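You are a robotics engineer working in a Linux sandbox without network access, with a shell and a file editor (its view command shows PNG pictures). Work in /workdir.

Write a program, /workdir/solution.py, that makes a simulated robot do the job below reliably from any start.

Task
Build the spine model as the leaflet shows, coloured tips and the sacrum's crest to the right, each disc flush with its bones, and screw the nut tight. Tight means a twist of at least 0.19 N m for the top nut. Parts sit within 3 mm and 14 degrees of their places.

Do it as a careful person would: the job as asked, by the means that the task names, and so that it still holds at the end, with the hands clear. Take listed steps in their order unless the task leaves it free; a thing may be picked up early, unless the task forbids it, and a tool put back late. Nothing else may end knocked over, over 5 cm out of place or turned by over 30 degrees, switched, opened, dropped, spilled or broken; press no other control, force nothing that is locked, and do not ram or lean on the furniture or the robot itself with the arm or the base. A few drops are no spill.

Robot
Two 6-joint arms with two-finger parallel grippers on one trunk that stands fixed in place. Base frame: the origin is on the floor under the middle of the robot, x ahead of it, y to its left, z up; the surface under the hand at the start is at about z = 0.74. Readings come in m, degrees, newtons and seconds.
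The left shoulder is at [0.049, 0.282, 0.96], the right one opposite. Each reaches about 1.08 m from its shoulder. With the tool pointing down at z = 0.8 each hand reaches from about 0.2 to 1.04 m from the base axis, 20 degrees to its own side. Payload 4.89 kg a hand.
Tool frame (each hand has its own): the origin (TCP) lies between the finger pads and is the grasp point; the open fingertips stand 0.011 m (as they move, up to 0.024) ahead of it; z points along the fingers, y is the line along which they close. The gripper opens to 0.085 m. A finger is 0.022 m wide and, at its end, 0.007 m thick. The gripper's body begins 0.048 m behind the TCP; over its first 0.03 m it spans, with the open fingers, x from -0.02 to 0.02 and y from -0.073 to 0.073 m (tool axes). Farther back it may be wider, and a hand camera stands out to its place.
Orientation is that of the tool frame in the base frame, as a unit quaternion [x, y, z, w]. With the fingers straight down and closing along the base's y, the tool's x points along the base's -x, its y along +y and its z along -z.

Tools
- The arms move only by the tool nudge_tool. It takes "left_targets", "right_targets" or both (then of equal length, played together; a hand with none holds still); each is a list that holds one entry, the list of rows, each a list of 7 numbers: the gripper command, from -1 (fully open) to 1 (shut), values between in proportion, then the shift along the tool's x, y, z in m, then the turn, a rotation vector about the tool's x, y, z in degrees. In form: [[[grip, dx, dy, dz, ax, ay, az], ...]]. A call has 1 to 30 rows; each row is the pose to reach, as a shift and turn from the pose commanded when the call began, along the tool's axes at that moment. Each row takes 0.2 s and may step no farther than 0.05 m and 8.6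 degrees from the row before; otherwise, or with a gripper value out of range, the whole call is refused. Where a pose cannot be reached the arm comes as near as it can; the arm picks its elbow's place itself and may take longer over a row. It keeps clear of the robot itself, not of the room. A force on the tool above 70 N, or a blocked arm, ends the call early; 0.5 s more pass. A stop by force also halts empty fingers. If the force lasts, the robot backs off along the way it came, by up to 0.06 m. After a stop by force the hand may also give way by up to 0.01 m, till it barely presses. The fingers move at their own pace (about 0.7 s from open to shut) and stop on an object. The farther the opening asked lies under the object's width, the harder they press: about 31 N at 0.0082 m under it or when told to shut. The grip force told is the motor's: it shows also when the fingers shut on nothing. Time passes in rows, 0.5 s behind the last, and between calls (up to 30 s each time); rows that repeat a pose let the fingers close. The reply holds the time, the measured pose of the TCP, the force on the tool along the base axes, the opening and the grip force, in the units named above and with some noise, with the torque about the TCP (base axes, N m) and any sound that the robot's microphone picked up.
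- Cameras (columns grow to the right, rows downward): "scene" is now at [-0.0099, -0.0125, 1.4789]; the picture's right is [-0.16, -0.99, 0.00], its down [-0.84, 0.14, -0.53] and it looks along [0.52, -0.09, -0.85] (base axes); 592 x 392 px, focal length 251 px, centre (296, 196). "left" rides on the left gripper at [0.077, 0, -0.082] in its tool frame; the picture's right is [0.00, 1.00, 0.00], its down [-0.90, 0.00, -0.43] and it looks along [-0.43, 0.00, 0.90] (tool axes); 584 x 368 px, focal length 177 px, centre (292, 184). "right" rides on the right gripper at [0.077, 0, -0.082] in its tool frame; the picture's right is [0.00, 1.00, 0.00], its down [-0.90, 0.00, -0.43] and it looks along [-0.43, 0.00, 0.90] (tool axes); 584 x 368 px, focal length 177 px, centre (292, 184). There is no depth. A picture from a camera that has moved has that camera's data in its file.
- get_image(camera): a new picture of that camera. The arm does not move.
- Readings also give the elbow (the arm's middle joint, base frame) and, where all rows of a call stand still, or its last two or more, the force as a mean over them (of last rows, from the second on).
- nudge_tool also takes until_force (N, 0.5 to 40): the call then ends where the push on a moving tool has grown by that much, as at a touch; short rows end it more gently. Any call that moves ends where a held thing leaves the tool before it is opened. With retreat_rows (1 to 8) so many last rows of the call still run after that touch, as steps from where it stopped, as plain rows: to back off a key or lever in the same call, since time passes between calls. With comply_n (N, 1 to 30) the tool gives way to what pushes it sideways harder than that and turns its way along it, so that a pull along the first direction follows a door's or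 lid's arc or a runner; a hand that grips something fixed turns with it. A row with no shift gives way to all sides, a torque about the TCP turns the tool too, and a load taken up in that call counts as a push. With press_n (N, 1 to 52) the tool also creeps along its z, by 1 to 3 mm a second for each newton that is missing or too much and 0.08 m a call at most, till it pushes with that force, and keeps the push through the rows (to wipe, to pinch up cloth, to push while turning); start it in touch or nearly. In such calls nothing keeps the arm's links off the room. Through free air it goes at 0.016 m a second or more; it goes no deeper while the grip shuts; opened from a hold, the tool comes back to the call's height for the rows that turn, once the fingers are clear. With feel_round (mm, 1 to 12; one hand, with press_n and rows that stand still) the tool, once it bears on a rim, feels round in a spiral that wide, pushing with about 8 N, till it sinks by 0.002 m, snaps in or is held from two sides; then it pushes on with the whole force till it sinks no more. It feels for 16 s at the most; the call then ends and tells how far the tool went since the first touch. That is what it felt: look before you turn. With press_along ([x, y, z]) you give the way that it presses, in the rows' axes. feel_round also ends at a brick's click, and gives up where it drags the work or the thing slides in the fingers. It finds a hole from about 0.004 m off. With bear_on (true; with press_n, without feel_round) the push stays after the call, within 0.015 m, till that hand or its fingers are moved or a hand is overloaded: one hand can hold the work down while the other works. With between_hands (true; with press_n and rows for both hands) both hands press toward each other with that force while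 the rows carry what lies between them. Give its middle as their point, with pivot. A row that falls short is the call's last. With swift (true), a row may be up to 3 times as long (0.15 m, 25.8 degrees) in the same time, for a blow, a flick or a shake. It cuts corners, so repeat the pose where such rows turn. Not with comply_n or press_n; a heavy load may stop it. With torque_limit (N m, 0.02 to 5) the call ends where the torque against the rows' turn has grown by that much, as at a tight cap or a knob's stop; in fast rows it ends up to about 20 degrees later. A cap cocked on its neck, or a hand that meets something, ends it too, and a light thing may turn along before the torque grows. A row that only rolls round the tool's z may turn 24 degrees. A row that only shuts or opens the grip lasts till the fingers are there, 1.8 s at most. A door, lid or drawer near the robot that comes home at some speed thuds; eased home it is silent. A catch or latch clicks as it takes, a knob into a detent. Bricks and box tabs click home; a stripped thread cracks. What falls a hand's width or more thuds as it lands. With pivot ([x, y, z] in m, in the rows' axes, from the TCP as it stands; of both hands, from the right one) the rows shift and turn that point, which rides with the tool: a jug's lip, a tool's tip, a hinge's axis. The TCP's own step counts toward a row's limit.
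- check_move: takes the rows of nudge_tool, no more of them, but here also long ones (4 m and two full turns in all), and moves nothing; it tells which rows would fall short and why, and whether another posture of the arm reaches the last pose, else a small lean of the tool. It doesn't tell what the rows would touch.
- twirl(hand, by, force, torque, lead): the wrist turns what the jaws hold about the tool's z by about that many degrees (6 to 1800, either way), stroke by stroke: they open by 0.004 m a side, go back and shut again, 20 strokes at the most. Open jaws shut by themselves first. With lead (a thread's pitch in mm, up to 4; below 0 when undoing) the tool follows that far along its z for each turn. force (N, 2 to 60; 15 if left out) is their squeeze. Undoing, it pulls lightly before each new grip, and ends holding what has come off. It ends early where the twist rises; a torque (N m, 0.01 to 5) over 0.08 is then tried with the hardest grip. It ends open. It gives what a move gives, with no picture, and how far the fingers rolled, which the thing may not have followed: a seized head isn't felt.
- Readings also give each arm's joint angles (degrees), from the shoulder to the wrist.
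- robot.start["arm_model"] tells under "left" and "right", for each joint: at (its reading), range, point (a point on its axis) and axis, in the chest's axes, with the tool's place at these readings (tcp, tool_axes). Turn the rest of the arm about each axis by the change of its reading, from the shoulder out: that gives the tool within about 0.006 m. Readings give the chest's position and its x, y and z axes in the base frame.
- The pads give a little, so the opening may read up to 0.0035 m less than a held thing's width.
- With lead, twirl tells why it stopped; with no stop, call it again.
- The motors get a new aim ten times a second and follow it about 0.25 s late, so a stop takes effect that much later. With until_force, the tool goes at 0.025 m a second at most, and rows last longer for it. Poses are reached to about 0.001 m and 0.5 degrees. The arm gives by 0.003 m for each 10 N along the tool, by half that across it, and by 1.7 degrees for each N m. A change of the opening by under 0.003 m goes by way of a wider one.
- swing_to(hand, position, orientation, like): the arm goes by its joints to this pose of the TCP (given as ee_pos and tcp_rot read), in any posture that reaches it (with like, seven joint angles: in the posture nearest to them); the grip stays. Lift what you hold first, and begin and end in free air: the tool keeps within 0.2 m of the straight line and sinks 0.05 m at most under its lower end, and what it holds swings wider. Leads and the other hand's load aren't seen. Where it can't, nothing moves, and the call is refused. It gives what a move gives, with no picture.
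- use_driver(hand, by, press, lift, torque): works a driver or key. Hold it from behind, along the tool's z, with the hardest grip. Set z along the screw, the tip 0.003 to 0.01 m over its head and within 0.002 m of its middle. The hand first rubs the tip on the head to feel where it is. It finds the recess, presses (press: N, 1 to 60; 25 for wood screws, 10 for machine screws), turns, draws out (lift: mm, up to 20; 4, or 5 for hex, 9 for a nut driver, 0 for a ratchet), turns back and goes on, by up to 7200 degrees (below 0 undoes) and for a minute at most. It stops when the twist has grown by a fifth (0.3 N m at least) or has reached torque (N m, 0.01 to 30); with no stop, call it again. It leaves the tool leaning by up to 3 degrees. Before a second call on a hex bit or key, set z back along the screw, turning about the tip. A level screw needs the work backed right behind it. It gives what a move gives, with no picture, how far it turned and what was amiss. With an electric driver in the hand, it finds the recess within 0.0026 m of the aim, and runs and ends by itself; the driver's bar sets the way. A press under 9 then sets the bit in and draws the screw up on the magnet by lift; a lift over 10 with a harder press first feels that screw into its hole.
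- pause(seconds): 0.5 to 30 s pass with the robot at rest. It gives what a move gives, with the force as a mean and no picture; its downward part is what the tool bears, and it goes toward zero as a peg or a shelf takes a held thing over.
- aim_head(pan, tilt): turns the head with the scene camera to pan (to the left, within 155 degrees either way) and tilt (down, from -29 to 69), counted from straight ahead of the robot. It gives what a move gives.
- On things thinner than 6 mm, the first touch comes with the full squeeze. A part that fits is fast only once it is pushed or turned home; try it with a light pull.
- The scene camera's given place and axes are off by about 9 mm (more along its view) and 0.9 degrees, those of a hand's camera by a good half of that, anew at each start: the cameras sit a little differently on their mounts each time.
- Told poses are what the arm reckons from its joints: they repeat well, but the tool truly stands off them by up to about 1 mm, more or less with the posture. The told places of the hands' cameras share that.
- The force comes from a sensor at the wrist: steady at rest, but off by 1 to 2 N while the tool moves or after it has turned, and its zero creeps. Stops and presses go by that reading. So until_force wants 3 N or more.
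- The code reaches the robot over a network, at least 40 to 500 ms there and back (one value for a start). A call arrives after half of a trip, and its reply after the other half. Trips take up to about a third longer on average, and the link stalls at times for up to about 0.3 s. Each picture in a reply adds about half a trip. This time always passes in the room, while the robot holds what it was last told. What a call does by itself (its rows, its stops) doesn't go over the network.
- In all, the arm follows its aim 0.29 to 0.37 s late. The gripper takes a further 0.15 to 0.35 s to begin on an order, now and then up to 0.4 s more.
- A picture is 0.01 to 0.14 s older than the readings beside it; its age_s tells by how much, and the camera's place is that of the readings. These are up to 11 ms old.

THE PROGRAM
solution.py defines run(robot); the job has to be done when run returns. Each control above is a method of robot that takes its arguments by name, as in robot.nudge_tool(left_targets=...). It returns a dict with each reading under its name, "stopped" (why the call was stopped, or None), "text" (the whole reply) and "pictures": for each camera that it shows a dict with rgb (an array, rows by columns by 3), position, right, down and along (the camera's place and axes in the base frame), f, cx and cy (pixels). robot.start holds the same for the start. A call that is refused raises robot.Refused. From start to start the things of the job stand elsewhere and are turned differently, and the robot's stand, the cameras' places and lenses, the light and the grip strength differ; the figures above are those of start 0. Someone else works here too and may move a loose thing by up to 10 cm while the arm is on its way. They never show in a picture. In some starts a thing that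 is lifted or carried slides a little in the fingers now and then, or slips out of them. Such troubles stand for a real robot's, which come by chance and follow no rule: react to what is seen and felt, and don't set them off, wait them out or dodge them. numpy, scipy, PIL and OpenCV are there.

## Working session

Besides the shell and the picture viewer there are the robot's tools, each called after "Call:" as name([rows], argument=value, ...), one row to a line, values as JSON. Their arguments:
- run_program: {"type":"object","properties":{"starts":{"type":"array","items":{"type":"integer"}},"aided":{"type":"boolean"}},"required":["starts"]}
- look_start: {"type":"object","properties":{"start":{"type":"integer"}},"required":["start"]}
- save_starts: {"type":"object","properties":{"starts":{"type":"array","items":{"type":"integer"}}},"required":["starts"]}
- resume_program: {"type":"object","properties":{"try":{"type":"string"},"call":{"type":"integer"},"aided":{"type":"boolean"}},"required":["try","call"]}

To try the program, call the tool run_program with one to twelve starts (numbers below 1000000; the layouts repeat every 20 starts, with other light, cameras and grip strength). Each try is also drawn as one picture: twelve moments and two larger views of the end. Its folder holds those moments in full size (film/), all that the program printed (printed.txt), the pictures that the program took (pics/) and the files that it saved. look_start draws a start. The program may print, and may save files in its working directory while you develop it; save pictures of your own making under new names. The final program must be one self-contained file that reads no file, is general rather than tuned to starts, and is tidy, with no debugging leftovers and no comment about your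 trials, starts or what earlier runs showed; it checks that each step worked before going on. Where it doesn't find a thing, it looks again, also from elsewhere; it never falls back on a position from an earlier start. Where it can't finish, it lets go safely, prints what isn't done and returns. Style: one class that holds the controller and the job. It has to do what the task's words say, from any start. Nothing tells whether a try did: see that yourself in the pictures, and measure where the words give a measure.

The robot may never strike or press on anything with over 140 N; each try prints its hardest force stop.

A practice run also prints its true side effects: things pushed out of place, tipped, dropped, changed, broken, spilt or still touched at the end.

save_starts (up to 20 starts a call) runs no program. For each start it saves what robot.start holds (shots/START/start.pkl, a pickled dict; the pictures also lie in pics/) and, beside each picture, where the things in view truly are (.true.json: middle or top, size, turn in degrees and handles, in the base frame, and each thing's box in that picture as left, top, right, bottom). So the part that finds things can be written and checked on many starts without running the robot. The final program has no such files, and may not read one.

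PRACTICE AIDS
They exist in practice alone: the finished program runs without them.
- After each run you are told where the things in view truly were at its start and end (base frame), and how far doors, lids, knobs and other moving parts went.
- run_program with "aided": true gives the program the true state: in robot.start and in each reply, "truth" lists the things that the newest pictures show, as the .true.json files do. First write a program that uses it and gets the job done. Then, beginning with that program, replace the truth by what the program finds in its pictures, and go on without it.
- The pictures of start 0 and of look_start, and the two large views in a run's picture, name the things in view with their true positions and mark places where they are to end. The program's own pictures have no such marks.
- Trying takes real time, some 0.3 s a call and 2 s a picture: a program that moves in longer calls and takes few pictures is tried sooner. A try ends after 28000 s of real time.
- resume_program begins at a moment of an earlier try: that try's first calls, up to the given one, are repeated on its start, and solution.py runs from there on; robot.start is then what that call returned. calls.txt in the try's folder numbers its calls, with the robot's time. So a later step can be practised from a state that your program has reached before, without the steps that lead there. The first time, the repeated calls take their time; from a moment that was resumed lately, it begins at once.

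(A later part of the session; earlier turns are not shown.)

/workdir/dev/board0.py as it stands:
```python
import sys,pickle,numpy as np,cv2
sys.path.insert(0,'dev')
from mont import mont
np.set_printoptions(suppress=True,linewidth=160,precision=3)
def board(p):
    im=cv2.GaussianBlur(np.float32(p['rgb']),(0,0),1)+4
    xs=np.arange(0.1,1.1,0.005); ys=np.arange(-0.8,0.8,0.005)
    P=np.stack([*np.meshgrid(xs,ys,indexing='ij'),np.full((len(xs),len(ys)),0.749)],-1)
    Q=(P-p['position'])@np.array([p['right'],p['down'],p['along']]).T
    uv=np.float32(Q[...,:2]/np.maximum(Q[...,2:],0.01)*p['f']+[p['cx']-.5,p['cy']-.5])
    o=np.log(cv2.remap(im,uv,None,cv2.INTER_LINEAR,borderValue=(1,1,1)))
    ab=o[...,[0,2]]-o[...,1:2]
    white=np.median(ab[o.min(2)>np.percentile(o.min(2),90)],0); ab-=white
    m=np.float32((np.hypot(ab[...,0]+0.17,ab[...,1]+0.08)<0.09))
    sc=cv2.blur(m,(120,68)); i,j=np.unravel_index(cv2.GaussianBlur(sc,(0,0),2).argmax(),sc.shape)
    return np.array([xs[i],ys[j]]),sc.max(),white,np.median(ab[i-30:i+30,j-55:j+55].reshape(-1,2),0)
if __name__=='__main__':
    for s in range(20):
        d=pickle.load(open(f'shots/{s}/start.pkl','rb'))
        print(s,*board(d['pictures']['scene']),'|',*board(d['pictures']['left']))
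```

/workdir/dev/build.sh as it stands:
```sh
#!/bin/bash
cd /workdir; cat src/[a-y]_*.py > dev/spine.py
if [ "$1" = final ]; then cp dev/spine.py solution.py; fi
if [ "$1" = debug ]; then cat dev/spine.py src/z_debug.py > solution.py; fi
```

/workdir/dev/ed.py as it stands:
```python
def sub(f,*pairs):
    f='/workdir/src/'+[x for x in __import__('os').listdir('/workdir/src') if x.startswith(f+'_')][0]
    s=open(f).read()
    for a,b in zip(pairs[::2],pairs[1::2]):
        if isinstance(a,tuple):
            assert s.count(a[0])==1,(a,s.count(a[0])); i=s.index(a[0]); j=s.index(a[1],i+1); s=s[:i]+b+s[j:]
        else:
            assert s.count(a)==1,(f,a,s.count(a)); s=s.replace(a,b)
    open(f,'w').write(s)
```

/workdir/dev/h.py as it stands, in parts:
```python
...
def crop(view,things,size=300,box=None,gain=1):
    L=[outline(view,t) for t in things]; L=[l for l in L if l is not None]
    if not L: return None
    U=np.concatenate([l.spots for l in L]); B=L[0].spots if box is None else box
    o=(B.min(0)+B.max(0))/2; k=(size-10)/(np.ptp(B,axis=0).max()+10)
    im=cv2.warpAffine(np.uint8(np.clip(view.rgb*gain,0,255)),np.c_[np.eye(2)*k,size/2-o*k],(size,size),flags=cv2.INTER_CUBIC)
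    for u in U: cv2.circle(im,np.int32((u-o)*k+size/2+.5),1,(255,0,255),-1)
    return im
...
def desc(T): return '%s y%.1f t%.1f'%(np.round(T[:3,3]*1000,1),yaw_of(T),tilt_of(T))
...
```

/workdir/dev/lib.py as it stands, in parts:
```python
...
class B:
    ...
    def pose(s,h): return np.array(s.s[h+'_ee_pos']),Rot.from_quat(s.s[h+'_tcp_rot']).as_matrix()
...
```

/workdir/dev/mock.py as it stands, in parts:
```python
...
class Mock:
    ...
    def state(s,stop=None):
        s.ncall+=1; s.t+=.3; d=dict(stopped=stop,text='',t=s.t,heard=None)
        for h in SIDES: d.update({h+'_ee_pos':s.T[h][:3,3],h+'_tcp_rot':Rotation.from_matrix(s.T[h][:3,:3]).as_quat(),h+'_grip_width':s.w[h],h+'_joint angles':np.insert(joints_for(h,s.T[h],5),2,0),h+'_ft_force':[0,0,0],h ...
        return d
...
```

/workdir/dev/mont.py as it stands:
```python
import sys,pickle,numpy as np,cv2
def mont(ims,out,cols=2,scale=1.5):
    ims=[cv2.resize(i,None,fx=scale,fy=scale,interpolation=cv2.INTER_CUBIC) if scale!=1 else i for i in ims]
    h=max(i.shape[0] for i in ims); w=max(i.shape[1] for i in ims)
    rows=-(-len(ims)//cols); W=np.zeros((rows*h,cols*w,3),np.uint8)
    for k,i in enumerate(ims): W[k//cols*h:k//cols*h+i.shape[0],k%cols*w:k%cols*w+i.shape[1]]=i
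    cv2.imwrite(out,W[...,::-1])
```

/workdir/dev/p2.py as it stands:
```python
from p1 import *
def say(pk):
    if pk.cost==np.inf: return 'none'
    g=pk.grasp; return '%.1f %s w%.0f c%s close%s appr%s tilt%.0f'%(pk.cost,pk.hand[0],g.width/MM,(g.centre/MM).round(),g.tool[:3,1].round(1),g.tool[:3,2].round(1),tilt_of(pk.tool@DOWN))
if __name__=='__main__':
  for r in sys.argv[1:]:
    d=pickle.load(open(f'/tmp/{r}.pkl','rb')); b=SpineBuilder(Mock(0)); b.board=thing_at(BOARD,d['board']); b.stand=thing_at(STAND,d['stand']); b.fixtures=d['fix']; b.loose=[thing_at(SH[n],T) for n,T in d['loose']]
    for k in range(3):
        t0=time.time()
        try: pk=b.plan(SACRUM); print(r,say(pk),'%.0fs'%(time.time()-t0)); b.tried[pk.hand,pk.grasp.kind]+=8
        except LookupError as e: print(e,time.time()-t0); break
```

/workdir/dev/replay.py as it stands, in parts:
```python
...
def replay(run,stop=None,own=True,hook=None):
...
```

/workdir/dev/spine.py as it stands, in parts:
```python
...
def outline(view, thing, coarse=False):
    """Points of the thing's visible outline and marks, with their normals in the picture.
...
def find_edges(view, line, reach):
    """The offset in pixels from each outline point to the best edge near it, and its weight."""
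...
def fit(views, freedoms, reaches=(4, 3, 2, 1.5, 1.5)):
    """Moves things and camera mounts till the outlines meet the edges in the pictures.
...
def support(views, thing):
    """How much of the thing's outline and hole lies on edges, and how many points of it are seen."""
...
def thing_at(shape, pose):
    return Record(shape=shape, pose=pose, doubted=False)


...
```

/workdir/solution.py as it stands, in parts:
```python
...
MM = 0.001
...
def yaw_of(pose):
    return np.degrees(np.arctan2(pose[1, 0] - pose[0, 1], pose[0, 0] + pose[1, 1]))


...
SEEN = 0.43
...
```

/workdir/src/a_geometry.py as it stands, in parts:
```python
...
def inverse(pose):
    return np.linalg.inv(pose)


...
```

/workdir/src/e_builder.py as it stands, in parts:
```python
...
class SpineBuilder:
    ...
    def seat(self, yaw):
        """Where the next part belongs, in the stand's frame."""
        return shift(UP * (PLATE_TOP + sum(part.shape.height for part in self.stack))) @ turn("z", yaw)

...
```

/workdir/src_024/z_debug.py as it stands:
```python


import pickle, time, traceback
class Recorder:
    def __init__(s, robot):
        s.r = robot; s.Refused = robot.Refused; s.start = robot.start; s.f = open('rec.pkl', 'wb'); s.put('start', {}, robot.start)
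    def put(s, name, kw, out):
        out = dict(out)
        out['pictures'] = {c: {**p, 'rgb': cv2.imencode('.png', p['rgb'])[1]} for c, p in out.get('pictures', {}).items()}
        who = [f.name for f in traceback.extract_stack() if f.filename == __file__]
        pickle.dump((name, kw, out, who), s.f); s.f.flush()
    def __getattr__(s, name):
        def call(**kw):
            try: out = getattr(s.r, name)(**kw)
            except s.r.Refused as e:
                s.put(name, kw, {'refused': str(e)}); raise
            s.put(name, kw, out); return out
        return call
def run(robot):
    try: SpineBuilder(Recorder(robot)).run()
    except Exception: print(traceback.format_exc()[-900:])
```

```bash
cd /workdir/dev; export OMP_NUM_THREADS=1; tail -n 22 /tmp/s1.txt; python replay.py 024_start120 66 110 | cut -c1-170; cat h.py
```

```text
66 100.6 r measure_rod>travel [ 574.  -143.9 1087.4] F [-3.8, -3.0, 6.1] w 0.0065   
67 101.7 r measure_rod>look>rest [ 574.2 -144.1 1087.5] F [-4.0, -3.0, 6.0] w 0.0065   
68 get_image measure_rod>look 
69 check_move pick_up>travel>reaches 
70 103.6 r pick_up>travel [587.9 -45.4 999.6] F [-3.5, -3.7, 6.2] w 0.0275   
71 104.7 r pick_up>look>rest [587.9 -45.5 999.6] F [-3.6, -3.4, 5.9] w 0.0275   
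72 get_image pick_up>look 
73 check_move pick_up>travel>reaches 
74 106.6 r pick_up>travel [588.  -44.9 869.3] F [-4.1, -3.3, 5.7] w 0.0275   
75 107.7 r pick_up>look>rest [588.  -44.9 869.3] F [-4.4, -3.2, 5.7] w 0.0275   
76 get_image pick_up>look 
77 110.0 r pick_up>glide [587.5 -45.9 847.5] F [-3.6, -3.2, 6.2] w 0.0275   
78 112.8 r pick_up>glide [587.2 -45.7 799.5] F [-0.5, -0.1, 0.4] w 0.0275   
79 114.4 r pick_up>set_grip [587.1 -45.7 799.5] F [-0.6, -0.2, 0.6] w 0.0068   
80 115.5 r pick_up>glide [587.3 -45.5 814.3] F [-0.9, -0.2, -2.3] w 0.0068   
81 116.9 r pick_up>glide [587.2 -45.6 869.4] F [-0.6, -0.3, -2.6] w 0.0068   
82 118.0 r thread>line_up>inspect>look>rest [587.4 -45.6 869.5] F [-0.4, 0.0, -2.4] w 0.0068   
83 get_image thread>line_up>inspect>look 
84 check_move thread>line_up>travel>reaches 
85 120.6 r thread>line_up>travel [ 528.6 -171.4 1088. ] F [0.2, 0.5, -2.3] w 0.0068   
86 121.7 r thread>line_up>inspect>look>rest [ 528.7 -171.5 1088.9] F [-0.5, 0.5, -1.5] w 0.0068   
87 get_image thread>line_up>inspect>look 
88 124.8 r thread>line_up>glide [ 465.1 -113.  1088.4] F [-0.4, 0.3, -1.6] w 0.0068   
89 126.5 r thread>line_up>glide [ 465.2 -112.  1074.4] F [0.0, 0.3, -1.2] w 0.0068   
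90 129.9 r thread>feel_past>dip [ 465.6 -112.  1062.7] F [0.5, -0.6, -0.9] w 0.0068   
91 131.5 r thread>glide [ 465.5 -112.7 1057. ] F [-0.2, 0.3, -1.2] w 0.0068   
92 134.9 r thread>feel_past>dip [ 465.3 -112.6 1044.7] F [-0.6, -0.5, -1.4] w 0.0068   
93 141.7 r thread>slide_along_rod>glide [ 464.9 -112.3  895.4] F [0.4, 0.7, -0.5] w 0.0068   
94 145.5 r thread>slide_along_rod>glide [ 465.4 -112.3  820.4] F [-0.1, -1.0, -1.3] w 0.0068   
95 146.9 r thread>let_go>set_grip [ 465.4 -112.3  820.4] F [0.1, -0.5, 0.1] w 0.0193   
96 147.9 r thread>rest [ 465.4 -112.3  820.3] F [0.2, -0.8, 0.4] w 0.0193   
97 149.1 r check_seat>rise>glide [ 465.1 -112.7  867.2] F [0.5, -1.0, -1.1] w 0.0193   
98 check_move check_seat>look_from>travel>reaches 
99 151.3 r check_seat>look_from>travel [ 464.4 -178.3  865.3] F [-0.4, -0.8, -0.8] w 0.0851   
100 152.4 r check_seat>look_from>look>rest [ 464.4 -178.3  865.3] F [0.1, -0.5, -0.8] w 0.0851   
101 get_image check_seat>look_from>look 
102 check_move check_seat>look_from>travel>reaches 
103 154.7 r check_seat>look_from>travel [ 539.6 -151.7  865.1] F [2.5, -0.4, -0.5] w 0.0851   
104 155.8 r check_seat>look_from>look>rest [ 539.6 -151.8  865.1] F [2.5, -0.8, -0.8] w 0.0851   
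105 get_image check_seat>look_from>look 
106 check_move check_seat>look_from>travel>reaches 
107 159.5 r check_seat>look_from>travel [ 389.7 -151.4  865.1] F [-1.8, -1.5, -1.6] w 0.0851   
108 160.6 r check_seat>look_from>look>rest [ 389.8 -151.4  864.9] F [-1.9, -1.3, -1.4] w 0.0851   
109 get_image check_seat>look_from>look 
import sys,pickle,numpy as np,cv2,time
sys.path.insert(0,'/workdir/dev')
from mont import mont
import spine as sp
from spine import *
np.set_printoptions(suppress=True,linewidth=170,precision=2)
STARTS=[1,3,4,5,8,9,10,11,13,14,17,18]
def toolpose(st,h):
    T=shift(st[h+'_ee_pos']); T[:3,:3]=Rotation.from_quat(st[h+'_tcp_rot']).as_matrix(); return T
def crop(view,things,size=300,box=None,gain=1):
    L=[outline(view,t) for t in things]; L=[l for l in L if l is not None]
    if not L: return None
    U=np.concatenate([l.spots for l in L]); B=L[0].spots if box is None else box
    o=(B.min(0)+B.max(0))/2; k=(size-10)/(np.ptp(B,axis=0).max()+10)
    im=cv2.warpAffine(np.uint8(np.clip(view.rgb*gain,0,255)),np.c_[np.eye(2)*k,size/2-o*k],(size,size),flags=cv2.INTER_CUBIC)
    for u in U: cv2.circle(im,np.int32((u-o)*k+size/2+.5),1,(255,0,255),-1)
    return im
def full(view,things,k=2):
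    im=cv2.resize(np.uint8(np.clip(view.rgb,0,255)),None,fx=k,fy=k,interpolation=cv2.INTER_CUBIC)
    for t in things:
        l=outline(view,t)
        if l is not None:
            for u in l.spots: cv2.circle(im,np.int32((u+.5)*k),0 if k<2 else 1,(255,0,255),-1)
    return im
def desc(T): return '%s y%.1f t%.1f'%(np.round(T[:3,3]*1000,1),yaw_of(T),tilt_of(T))
from board0 import board as board0
def hboxes(w):
    t,y=fingertip(w)/MM,w/2/MM
    side=np.array([[[-11,y,t-40],[11,y+8,t]],[[-14,y,t-60],[14,y+20,t-36]],[[-14,y,-100],[14,y+32,t-46]],[[-20,y-2,-100],[20,y+20,t-56]]])
    other=side[:,::-1]*[1,-1,1]; b=np.r_[side,other,[[[-20,-38,-102],[20,38,-48]]]]
    return np.stack([b.min(1),b.max(1)],1)*MM
def mkview(s,mounts,board):
    p=s['pic']; h=s['cam']; T=shift(p['position']); R=np.array([p['right'],p['down'],p['along']]).T; T[:3,:3]=Rotation.from_matrix(R).as_matrix()
    tool=toolpose(s['state'],h)
    v=Record(rgb=np.float32(p['rgb']),told=T,mount=mounts[h],focal=p['f'],centre=np.array([p['cx'],p['cy']])-.5,tool=tool,hand=h,w=s['state'][h+'_grip_width'])
    v.screens=[(None,tool,(getattr(sp,'hand_boxes',None) or hboxes)(v.w))]
    P=apply(board.pose,grid(np.arange(-.15,.15,.01),np.arange(-.28,.28,.01),[0.]).reshape(-1,3))
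    px,seen=project(v,P); ok=framed(v,px)&(seen[:,2]>.02)&unhidden(v,P)
    c=sample(cv2.blur(v.rgb,(3,3)),px[ok][None])[0]+1 if ok.sum()>20 else MAT_TINT[None]*100
    g=np.median(c/c[:,1:2],0); v.gain=MAT_TINT/g; v.level=np.median(c[:,1]); v.rgb=v.rgb*np.float32(v.gain*100/v.level)
    v.maps={}; G=points_of(np.arange(2,368,4),np.arange(2,584,4))[:,::-1]
    v.sight=cv2.resize(np.float32(unhidden(v,apply(eye(v),np.c_[(G-v.centre)/v.focal,np.ones(len(G))]))).reshape(92,146),(584,368))
    return v
def load(s):
    S=pickle.load(open(f'runs/008_start{s}/shots.pkl','rb')); T={(t['name'],tuple(t['centre'])):t for x in S for t in x['truth']}
    return S,list(T.values())
SHAPES={x.name:x for x in LEAFLET+[STAND]}
def views(r):
    S,bp=pickle.load(open(f'/workdir/runs/{r}/views.pkl','rb'))
    for v in S.values():
        for t in [v.load,v.stand,*v.stack,*v.loose]:
            if t: t.shape=SHAPES[t.shape]
        v.screens=[(SHAPES.get(a,getattr(sp,'FINGERS',None)),T,B) for a,T,B in v.screens]; v.raw=cv2.imdecode(v.raw,1); v.sight=np.float32(cv2.imdecode(v.sight,0))/255; develop(v)
    return S,thing_at(BOARD,bp)
```

```bash
cd /workdir/dev; export OMP_NUM_THREADS=1; cat > t1.py <<'EOF'
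from replay import *
m,b,S=replay('024_start120',111); ims=[]; V=[]
for c in (101,105,109):
    v=S[c]; V.append(v); seat=b.stand.pose@b.seat(0); t=m.thing_at(m.SACRUM,seat); print(m.support([v],t))
    m.fit(V,[(t,(.5,.5,2,.1,.1,4))]); print(desc(inverse(seat)@t.pose),m.support(V,t),m.support([v],t)); ims.append(crop(v,[t],400))
mont(ims,'/tmp/a.png',3,1)
EOF
python t1.py; tail -n 22 /tmp/s1.txt
```

```text
(np.float64(0.287983789009824), 179)
[ 0.8  0.2 -0.7] y-0.1 t0.0 (np.float64(0.41986917529091605), 178) (np.float64(0.41986917529091605), 178)
(np.float64(0.17548889816521104), 173)
[ 1.1  0.2 -0.7] y0.1 t0.0 (np.float64(0.3821159838644677), 351) (np.float64(0.3434011519011131), 173)
(np.float64(0.2739967381538907), 173)
[ 1.1  0.1 -0.9] y0.1 t0.0 (np.float64(0.41588329640080113), 528) (np.float64(0.46684509841901506), 172)
```

View /tmp/a.png

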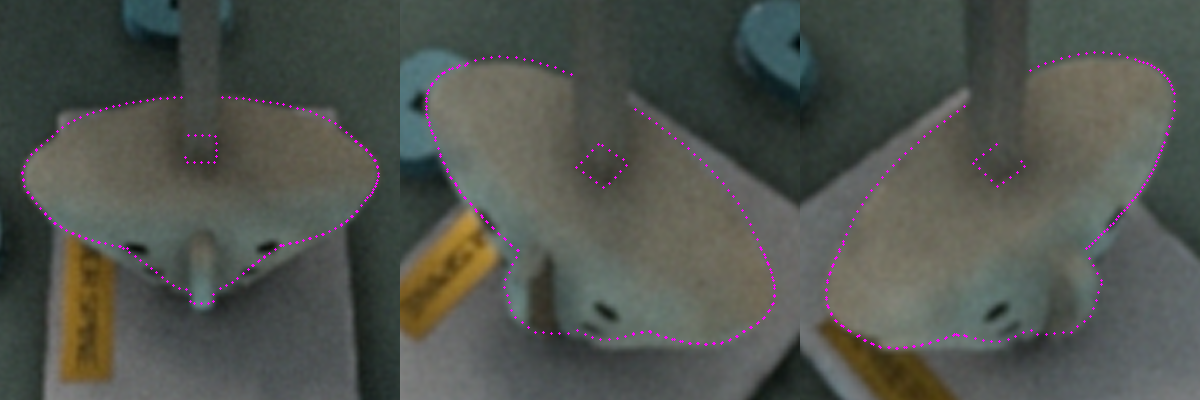

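```bash
cd /workdir/dev; export OMP_NUM_THREADS=1; pkill -f "story.py 024_start113"; cat > seatstat.py <<'EOF'
from replay import *
def rim(m,views,thing):
    r=[]
    for view in views:
        line=m.outline(view,thing)
        if line is not None:
            o,w=m.find_edges(view,line,3); r.extend((np.minimum(w*2,1)*np.exp(-(o/1.2)**2))[line.colours!='hole'])
    return np.mean(r) if r else 0
for run in sys.argv[1:]:
    out=[]; neg=[]; st=[]; ld=[]; pk=[]
    def hook(m,b,p):
        f=b.is_seated
        def one(V):
            seat=b.stand.pose@b.seat(0); t=m.thing_at(b.due,seat); m.fit(V,[(t,(.5,.5,2,.1,.1,4))]); return '%.0f/%.0f(%.1f)'%(100*m.support(V,t)[0],100*rim(m,V,t),(t.pose-seat)[2,3]*1000)
        def g(V):
            out.append(one(V)); r=f(V)
            if not r: out[-1]+='!'
            if r and len(b.stack)<12: neg.append(one(V))
            if r and len(b.stack)==11 and '113' in run: raise End
            return r
        b.is_seated=g
        s0=m.support
        def sup(V,t):
            r=s0(V,t); who=sys._getframe(1).f_code.co_name
            if who=='measure_rod': st.append(int(r[0]*100))
            if who=='pick_up': pk.append(int(r[0]*100))
            if who=='is_gone' and sys._getframe(2).f_code.co_name=='inspect' and r[1]>=150: ld.append(int(r[0]*100))
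            return r
        m.support=sup
    replay(run,hook=hook); print(run,*out,'\n   neg',*neg,'\n   rod',min(st),'inspect',min(ld),'pick',sorted(pk)[:3],flush=True)
EOF
(timeout 560 python seatstat.py 024_start{120,110,111,115,116,113} > /tmp/q1.txt 2>&1 & timeout 560 python seatstat.py 024_start{117,118,119,133,122,114} > /tmp/q2.txt 2>&1; wait); cat /tmp/q1.txt /tmp/q2.txt
```

```text
024_start120 42/48(-0.7)! 38/40(-0.7)! 42/44(-0.9)! 57/54(-0.6) 81/88(-1.8) 57/62(-1.4) 54/64(-0.4) 50/60(0.5) 68/74(-1.2) 69/73(-0.9) 64/78(0.0) 74/71(-1.2) 72/79(-0.9) 74/79(-1.4) 57/58(-1.9) 
   neg 14/13(-1.1) 21/9(-1.0) 12/10(0.7) 20/11(-0.9) 31/34(-2.7) 23/13(-0.8) 16/8(-0.1) 18/15(-0.0) 19/11(-0.8) 17/9(-1.0) 15/13(0.1) 
   rod 68 inspect 59 pick [61, 64, 67]
024_start110 58/63(-0.6) 77/76(-1.8) 59/61(-0.1) 69/73(-1.9) 77/74(-0.6) 70/77(-1.8) 68/65(-1.4) 68/78(-0.7) 74/68(-1.3) 78/80(-0.2) 77/75(-0.7) 61/68(-0.6) 
   neg 13/6(0.4) 13/12(0.4) 18/15(-1.8) 20/11(0.1) 19/13(-2.1) 17/14(0.8) 12/6(0.3) 18/15(-0.6) 13/10(-0.1) 23/16(-0.9) 20/7(-1.3) 
   rod 67 inspect 49 pick [68, 70, 71]
024_start117 61/56(-2.0) 88/90(-0.5) 80/82(-0.8) 82/86(-0.1) 77/75(-0.4) 88/88(0.3) 77/81(-0.2) 87/88(-0.1) 70/76(0.3) 68/79(0.6) 81/85(-0.5) 90/90(-0.8) 
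   neg 23/10(-0.5) 20/11(0.8) 20/12(0.9) 20/8(-0.3) 24/14(-1.1) 22/13(-0.9) 15/8(-1.5) 26/16(-0.7) 17/17(-0.1) 23/14(-0.5) 15/7(-0.1) 
   rod 77 inspect 55 pick [64, 70, 75]
024_start118 60/61(-0.7) 90/92(-0.4) 74/71(-0.6) 77/79(0.1) 76/81(-0.3) 85/86(0.1) 79/78(-0.3) 80/79(0.4) 82/82(-1.0) 76/83(-0.5) 77/82(-1.0) 84/84(-1.0) 
   neg 19/10(-0.5) 22/11(-0.5) 19/7(-0.6) 16/8(0.3) 24/11(-1.0) 25/17(-1.1) 19/11(-0.8) 26/18(-0.2) 23/13(-1.8) 16/11(-0.4) 12/12(-0.1) 
   rod 74 inspect 42 pick [58, 62, 69]
024_start119 72/69(-1.3) 87/87(-0.6) 72/69(-0.6) 80/89(0.2) 81/79(-0.1) 18/16(-0.3)! 87/87(0.1) 76/79(-0.1) 81/80(-0.5) 80/80(-0.6) 78/82(-0.0) 82/85(-0.5) 60/67(-0.8) 
   neg 22/13(-0.2) 21/11(0.2) 27/18(-1.0) 12/14(-0.9) 22/14(-0.9) 26/13(-0.1) 22/13(-1.7) 24/15(0.2) 24/12(-1.4) 23/12(-0.9) 14/8(-0.3) 
   rod 77 inspect 49 pick [72, 78, 80]
```

```bash
cd /workdir/dev; export OMP_NUM_THREADS=1; cat > e16.py <<'EOF'
from ed import sub
sub('c','def support(views, thing):','def support(views, thing, hole_weight=0.3):',
'weight = 0.3 * len(rim)','weight = hole_weight * len(rim)')
sub('e','''        seated = support(views, part)[0] > SEEN and abs(miss[2, 3]) < 3 * MM and abs(yaw_of(miss)) < 12
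''','''        seen = support(views, part, hole_weight=0)[0] > 0.4  # the rod fills the hole
        seated = seen and abs(miss[2, 3]) < 3 * MM and abs(yaw_of(miss)) < 12
''',
'self.state["fingers rolled"] < 890','self.state.get("fingers rolled", 0) < 890',
'''            except RuntimeError as trouble:
                print(f"Trying''','''            except (RuntimeError, self.robot.Refused) as trouble:
                print(f"Trying''')
EOF
python e16.py; ./build.sh final; awk 'length>110{print FILENAME": "FNR}' ../solution.py; python -m pyflakes ../solution.py 2>&1 | head; timeout 300 python mock.py 3; grep -n "#" ../solution.py | grep -v "# ---"
```

```text
python3.13: No module named pyflakes
--- 3
The spine model is built and its nut is tight.
Lsac:48/1 (put) Ltea:48/0 Rred:51/1 Rred:48/0 Lora:25/17 Ltea:48/0 Ryel:48/1 Ltea:48/1 Lgre:0/6 Ltea:48/1 Rblu:25/1 Rtop:0/3 | sim 976 cpu 60 pics 101 calls 413
246:# A part's origin is the middle of its hole's lower end; its x axis points to the tip or crest.
452:# Hue and its spread in degrees, least and most saturation.
812:    if shape is NUT and 30 < tilt_of(best.pose) < 150:  # it is round: its x axis is taken to point up
814:    if shape in (TEAL_DISC, RED_DISC) and tilt_of(best.pose) > 90:  # its two faces are alike
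821:# Heading, lean and the lens's place over the board for the left hand; the right one mirrors them.
1437:            self.set_grip(self.load.width - 2.5 * MM)  # a light grip lets a cocked part straighten
1480:        seen = support(views, part, hole_weight=0)[0] > 0.4  # the rod fills the hole
1505:        if self.dip(ROD_TOP, yaw, aside=self.tool[:3, 1] * 0.005):  # its rim on the tip tells its height
```

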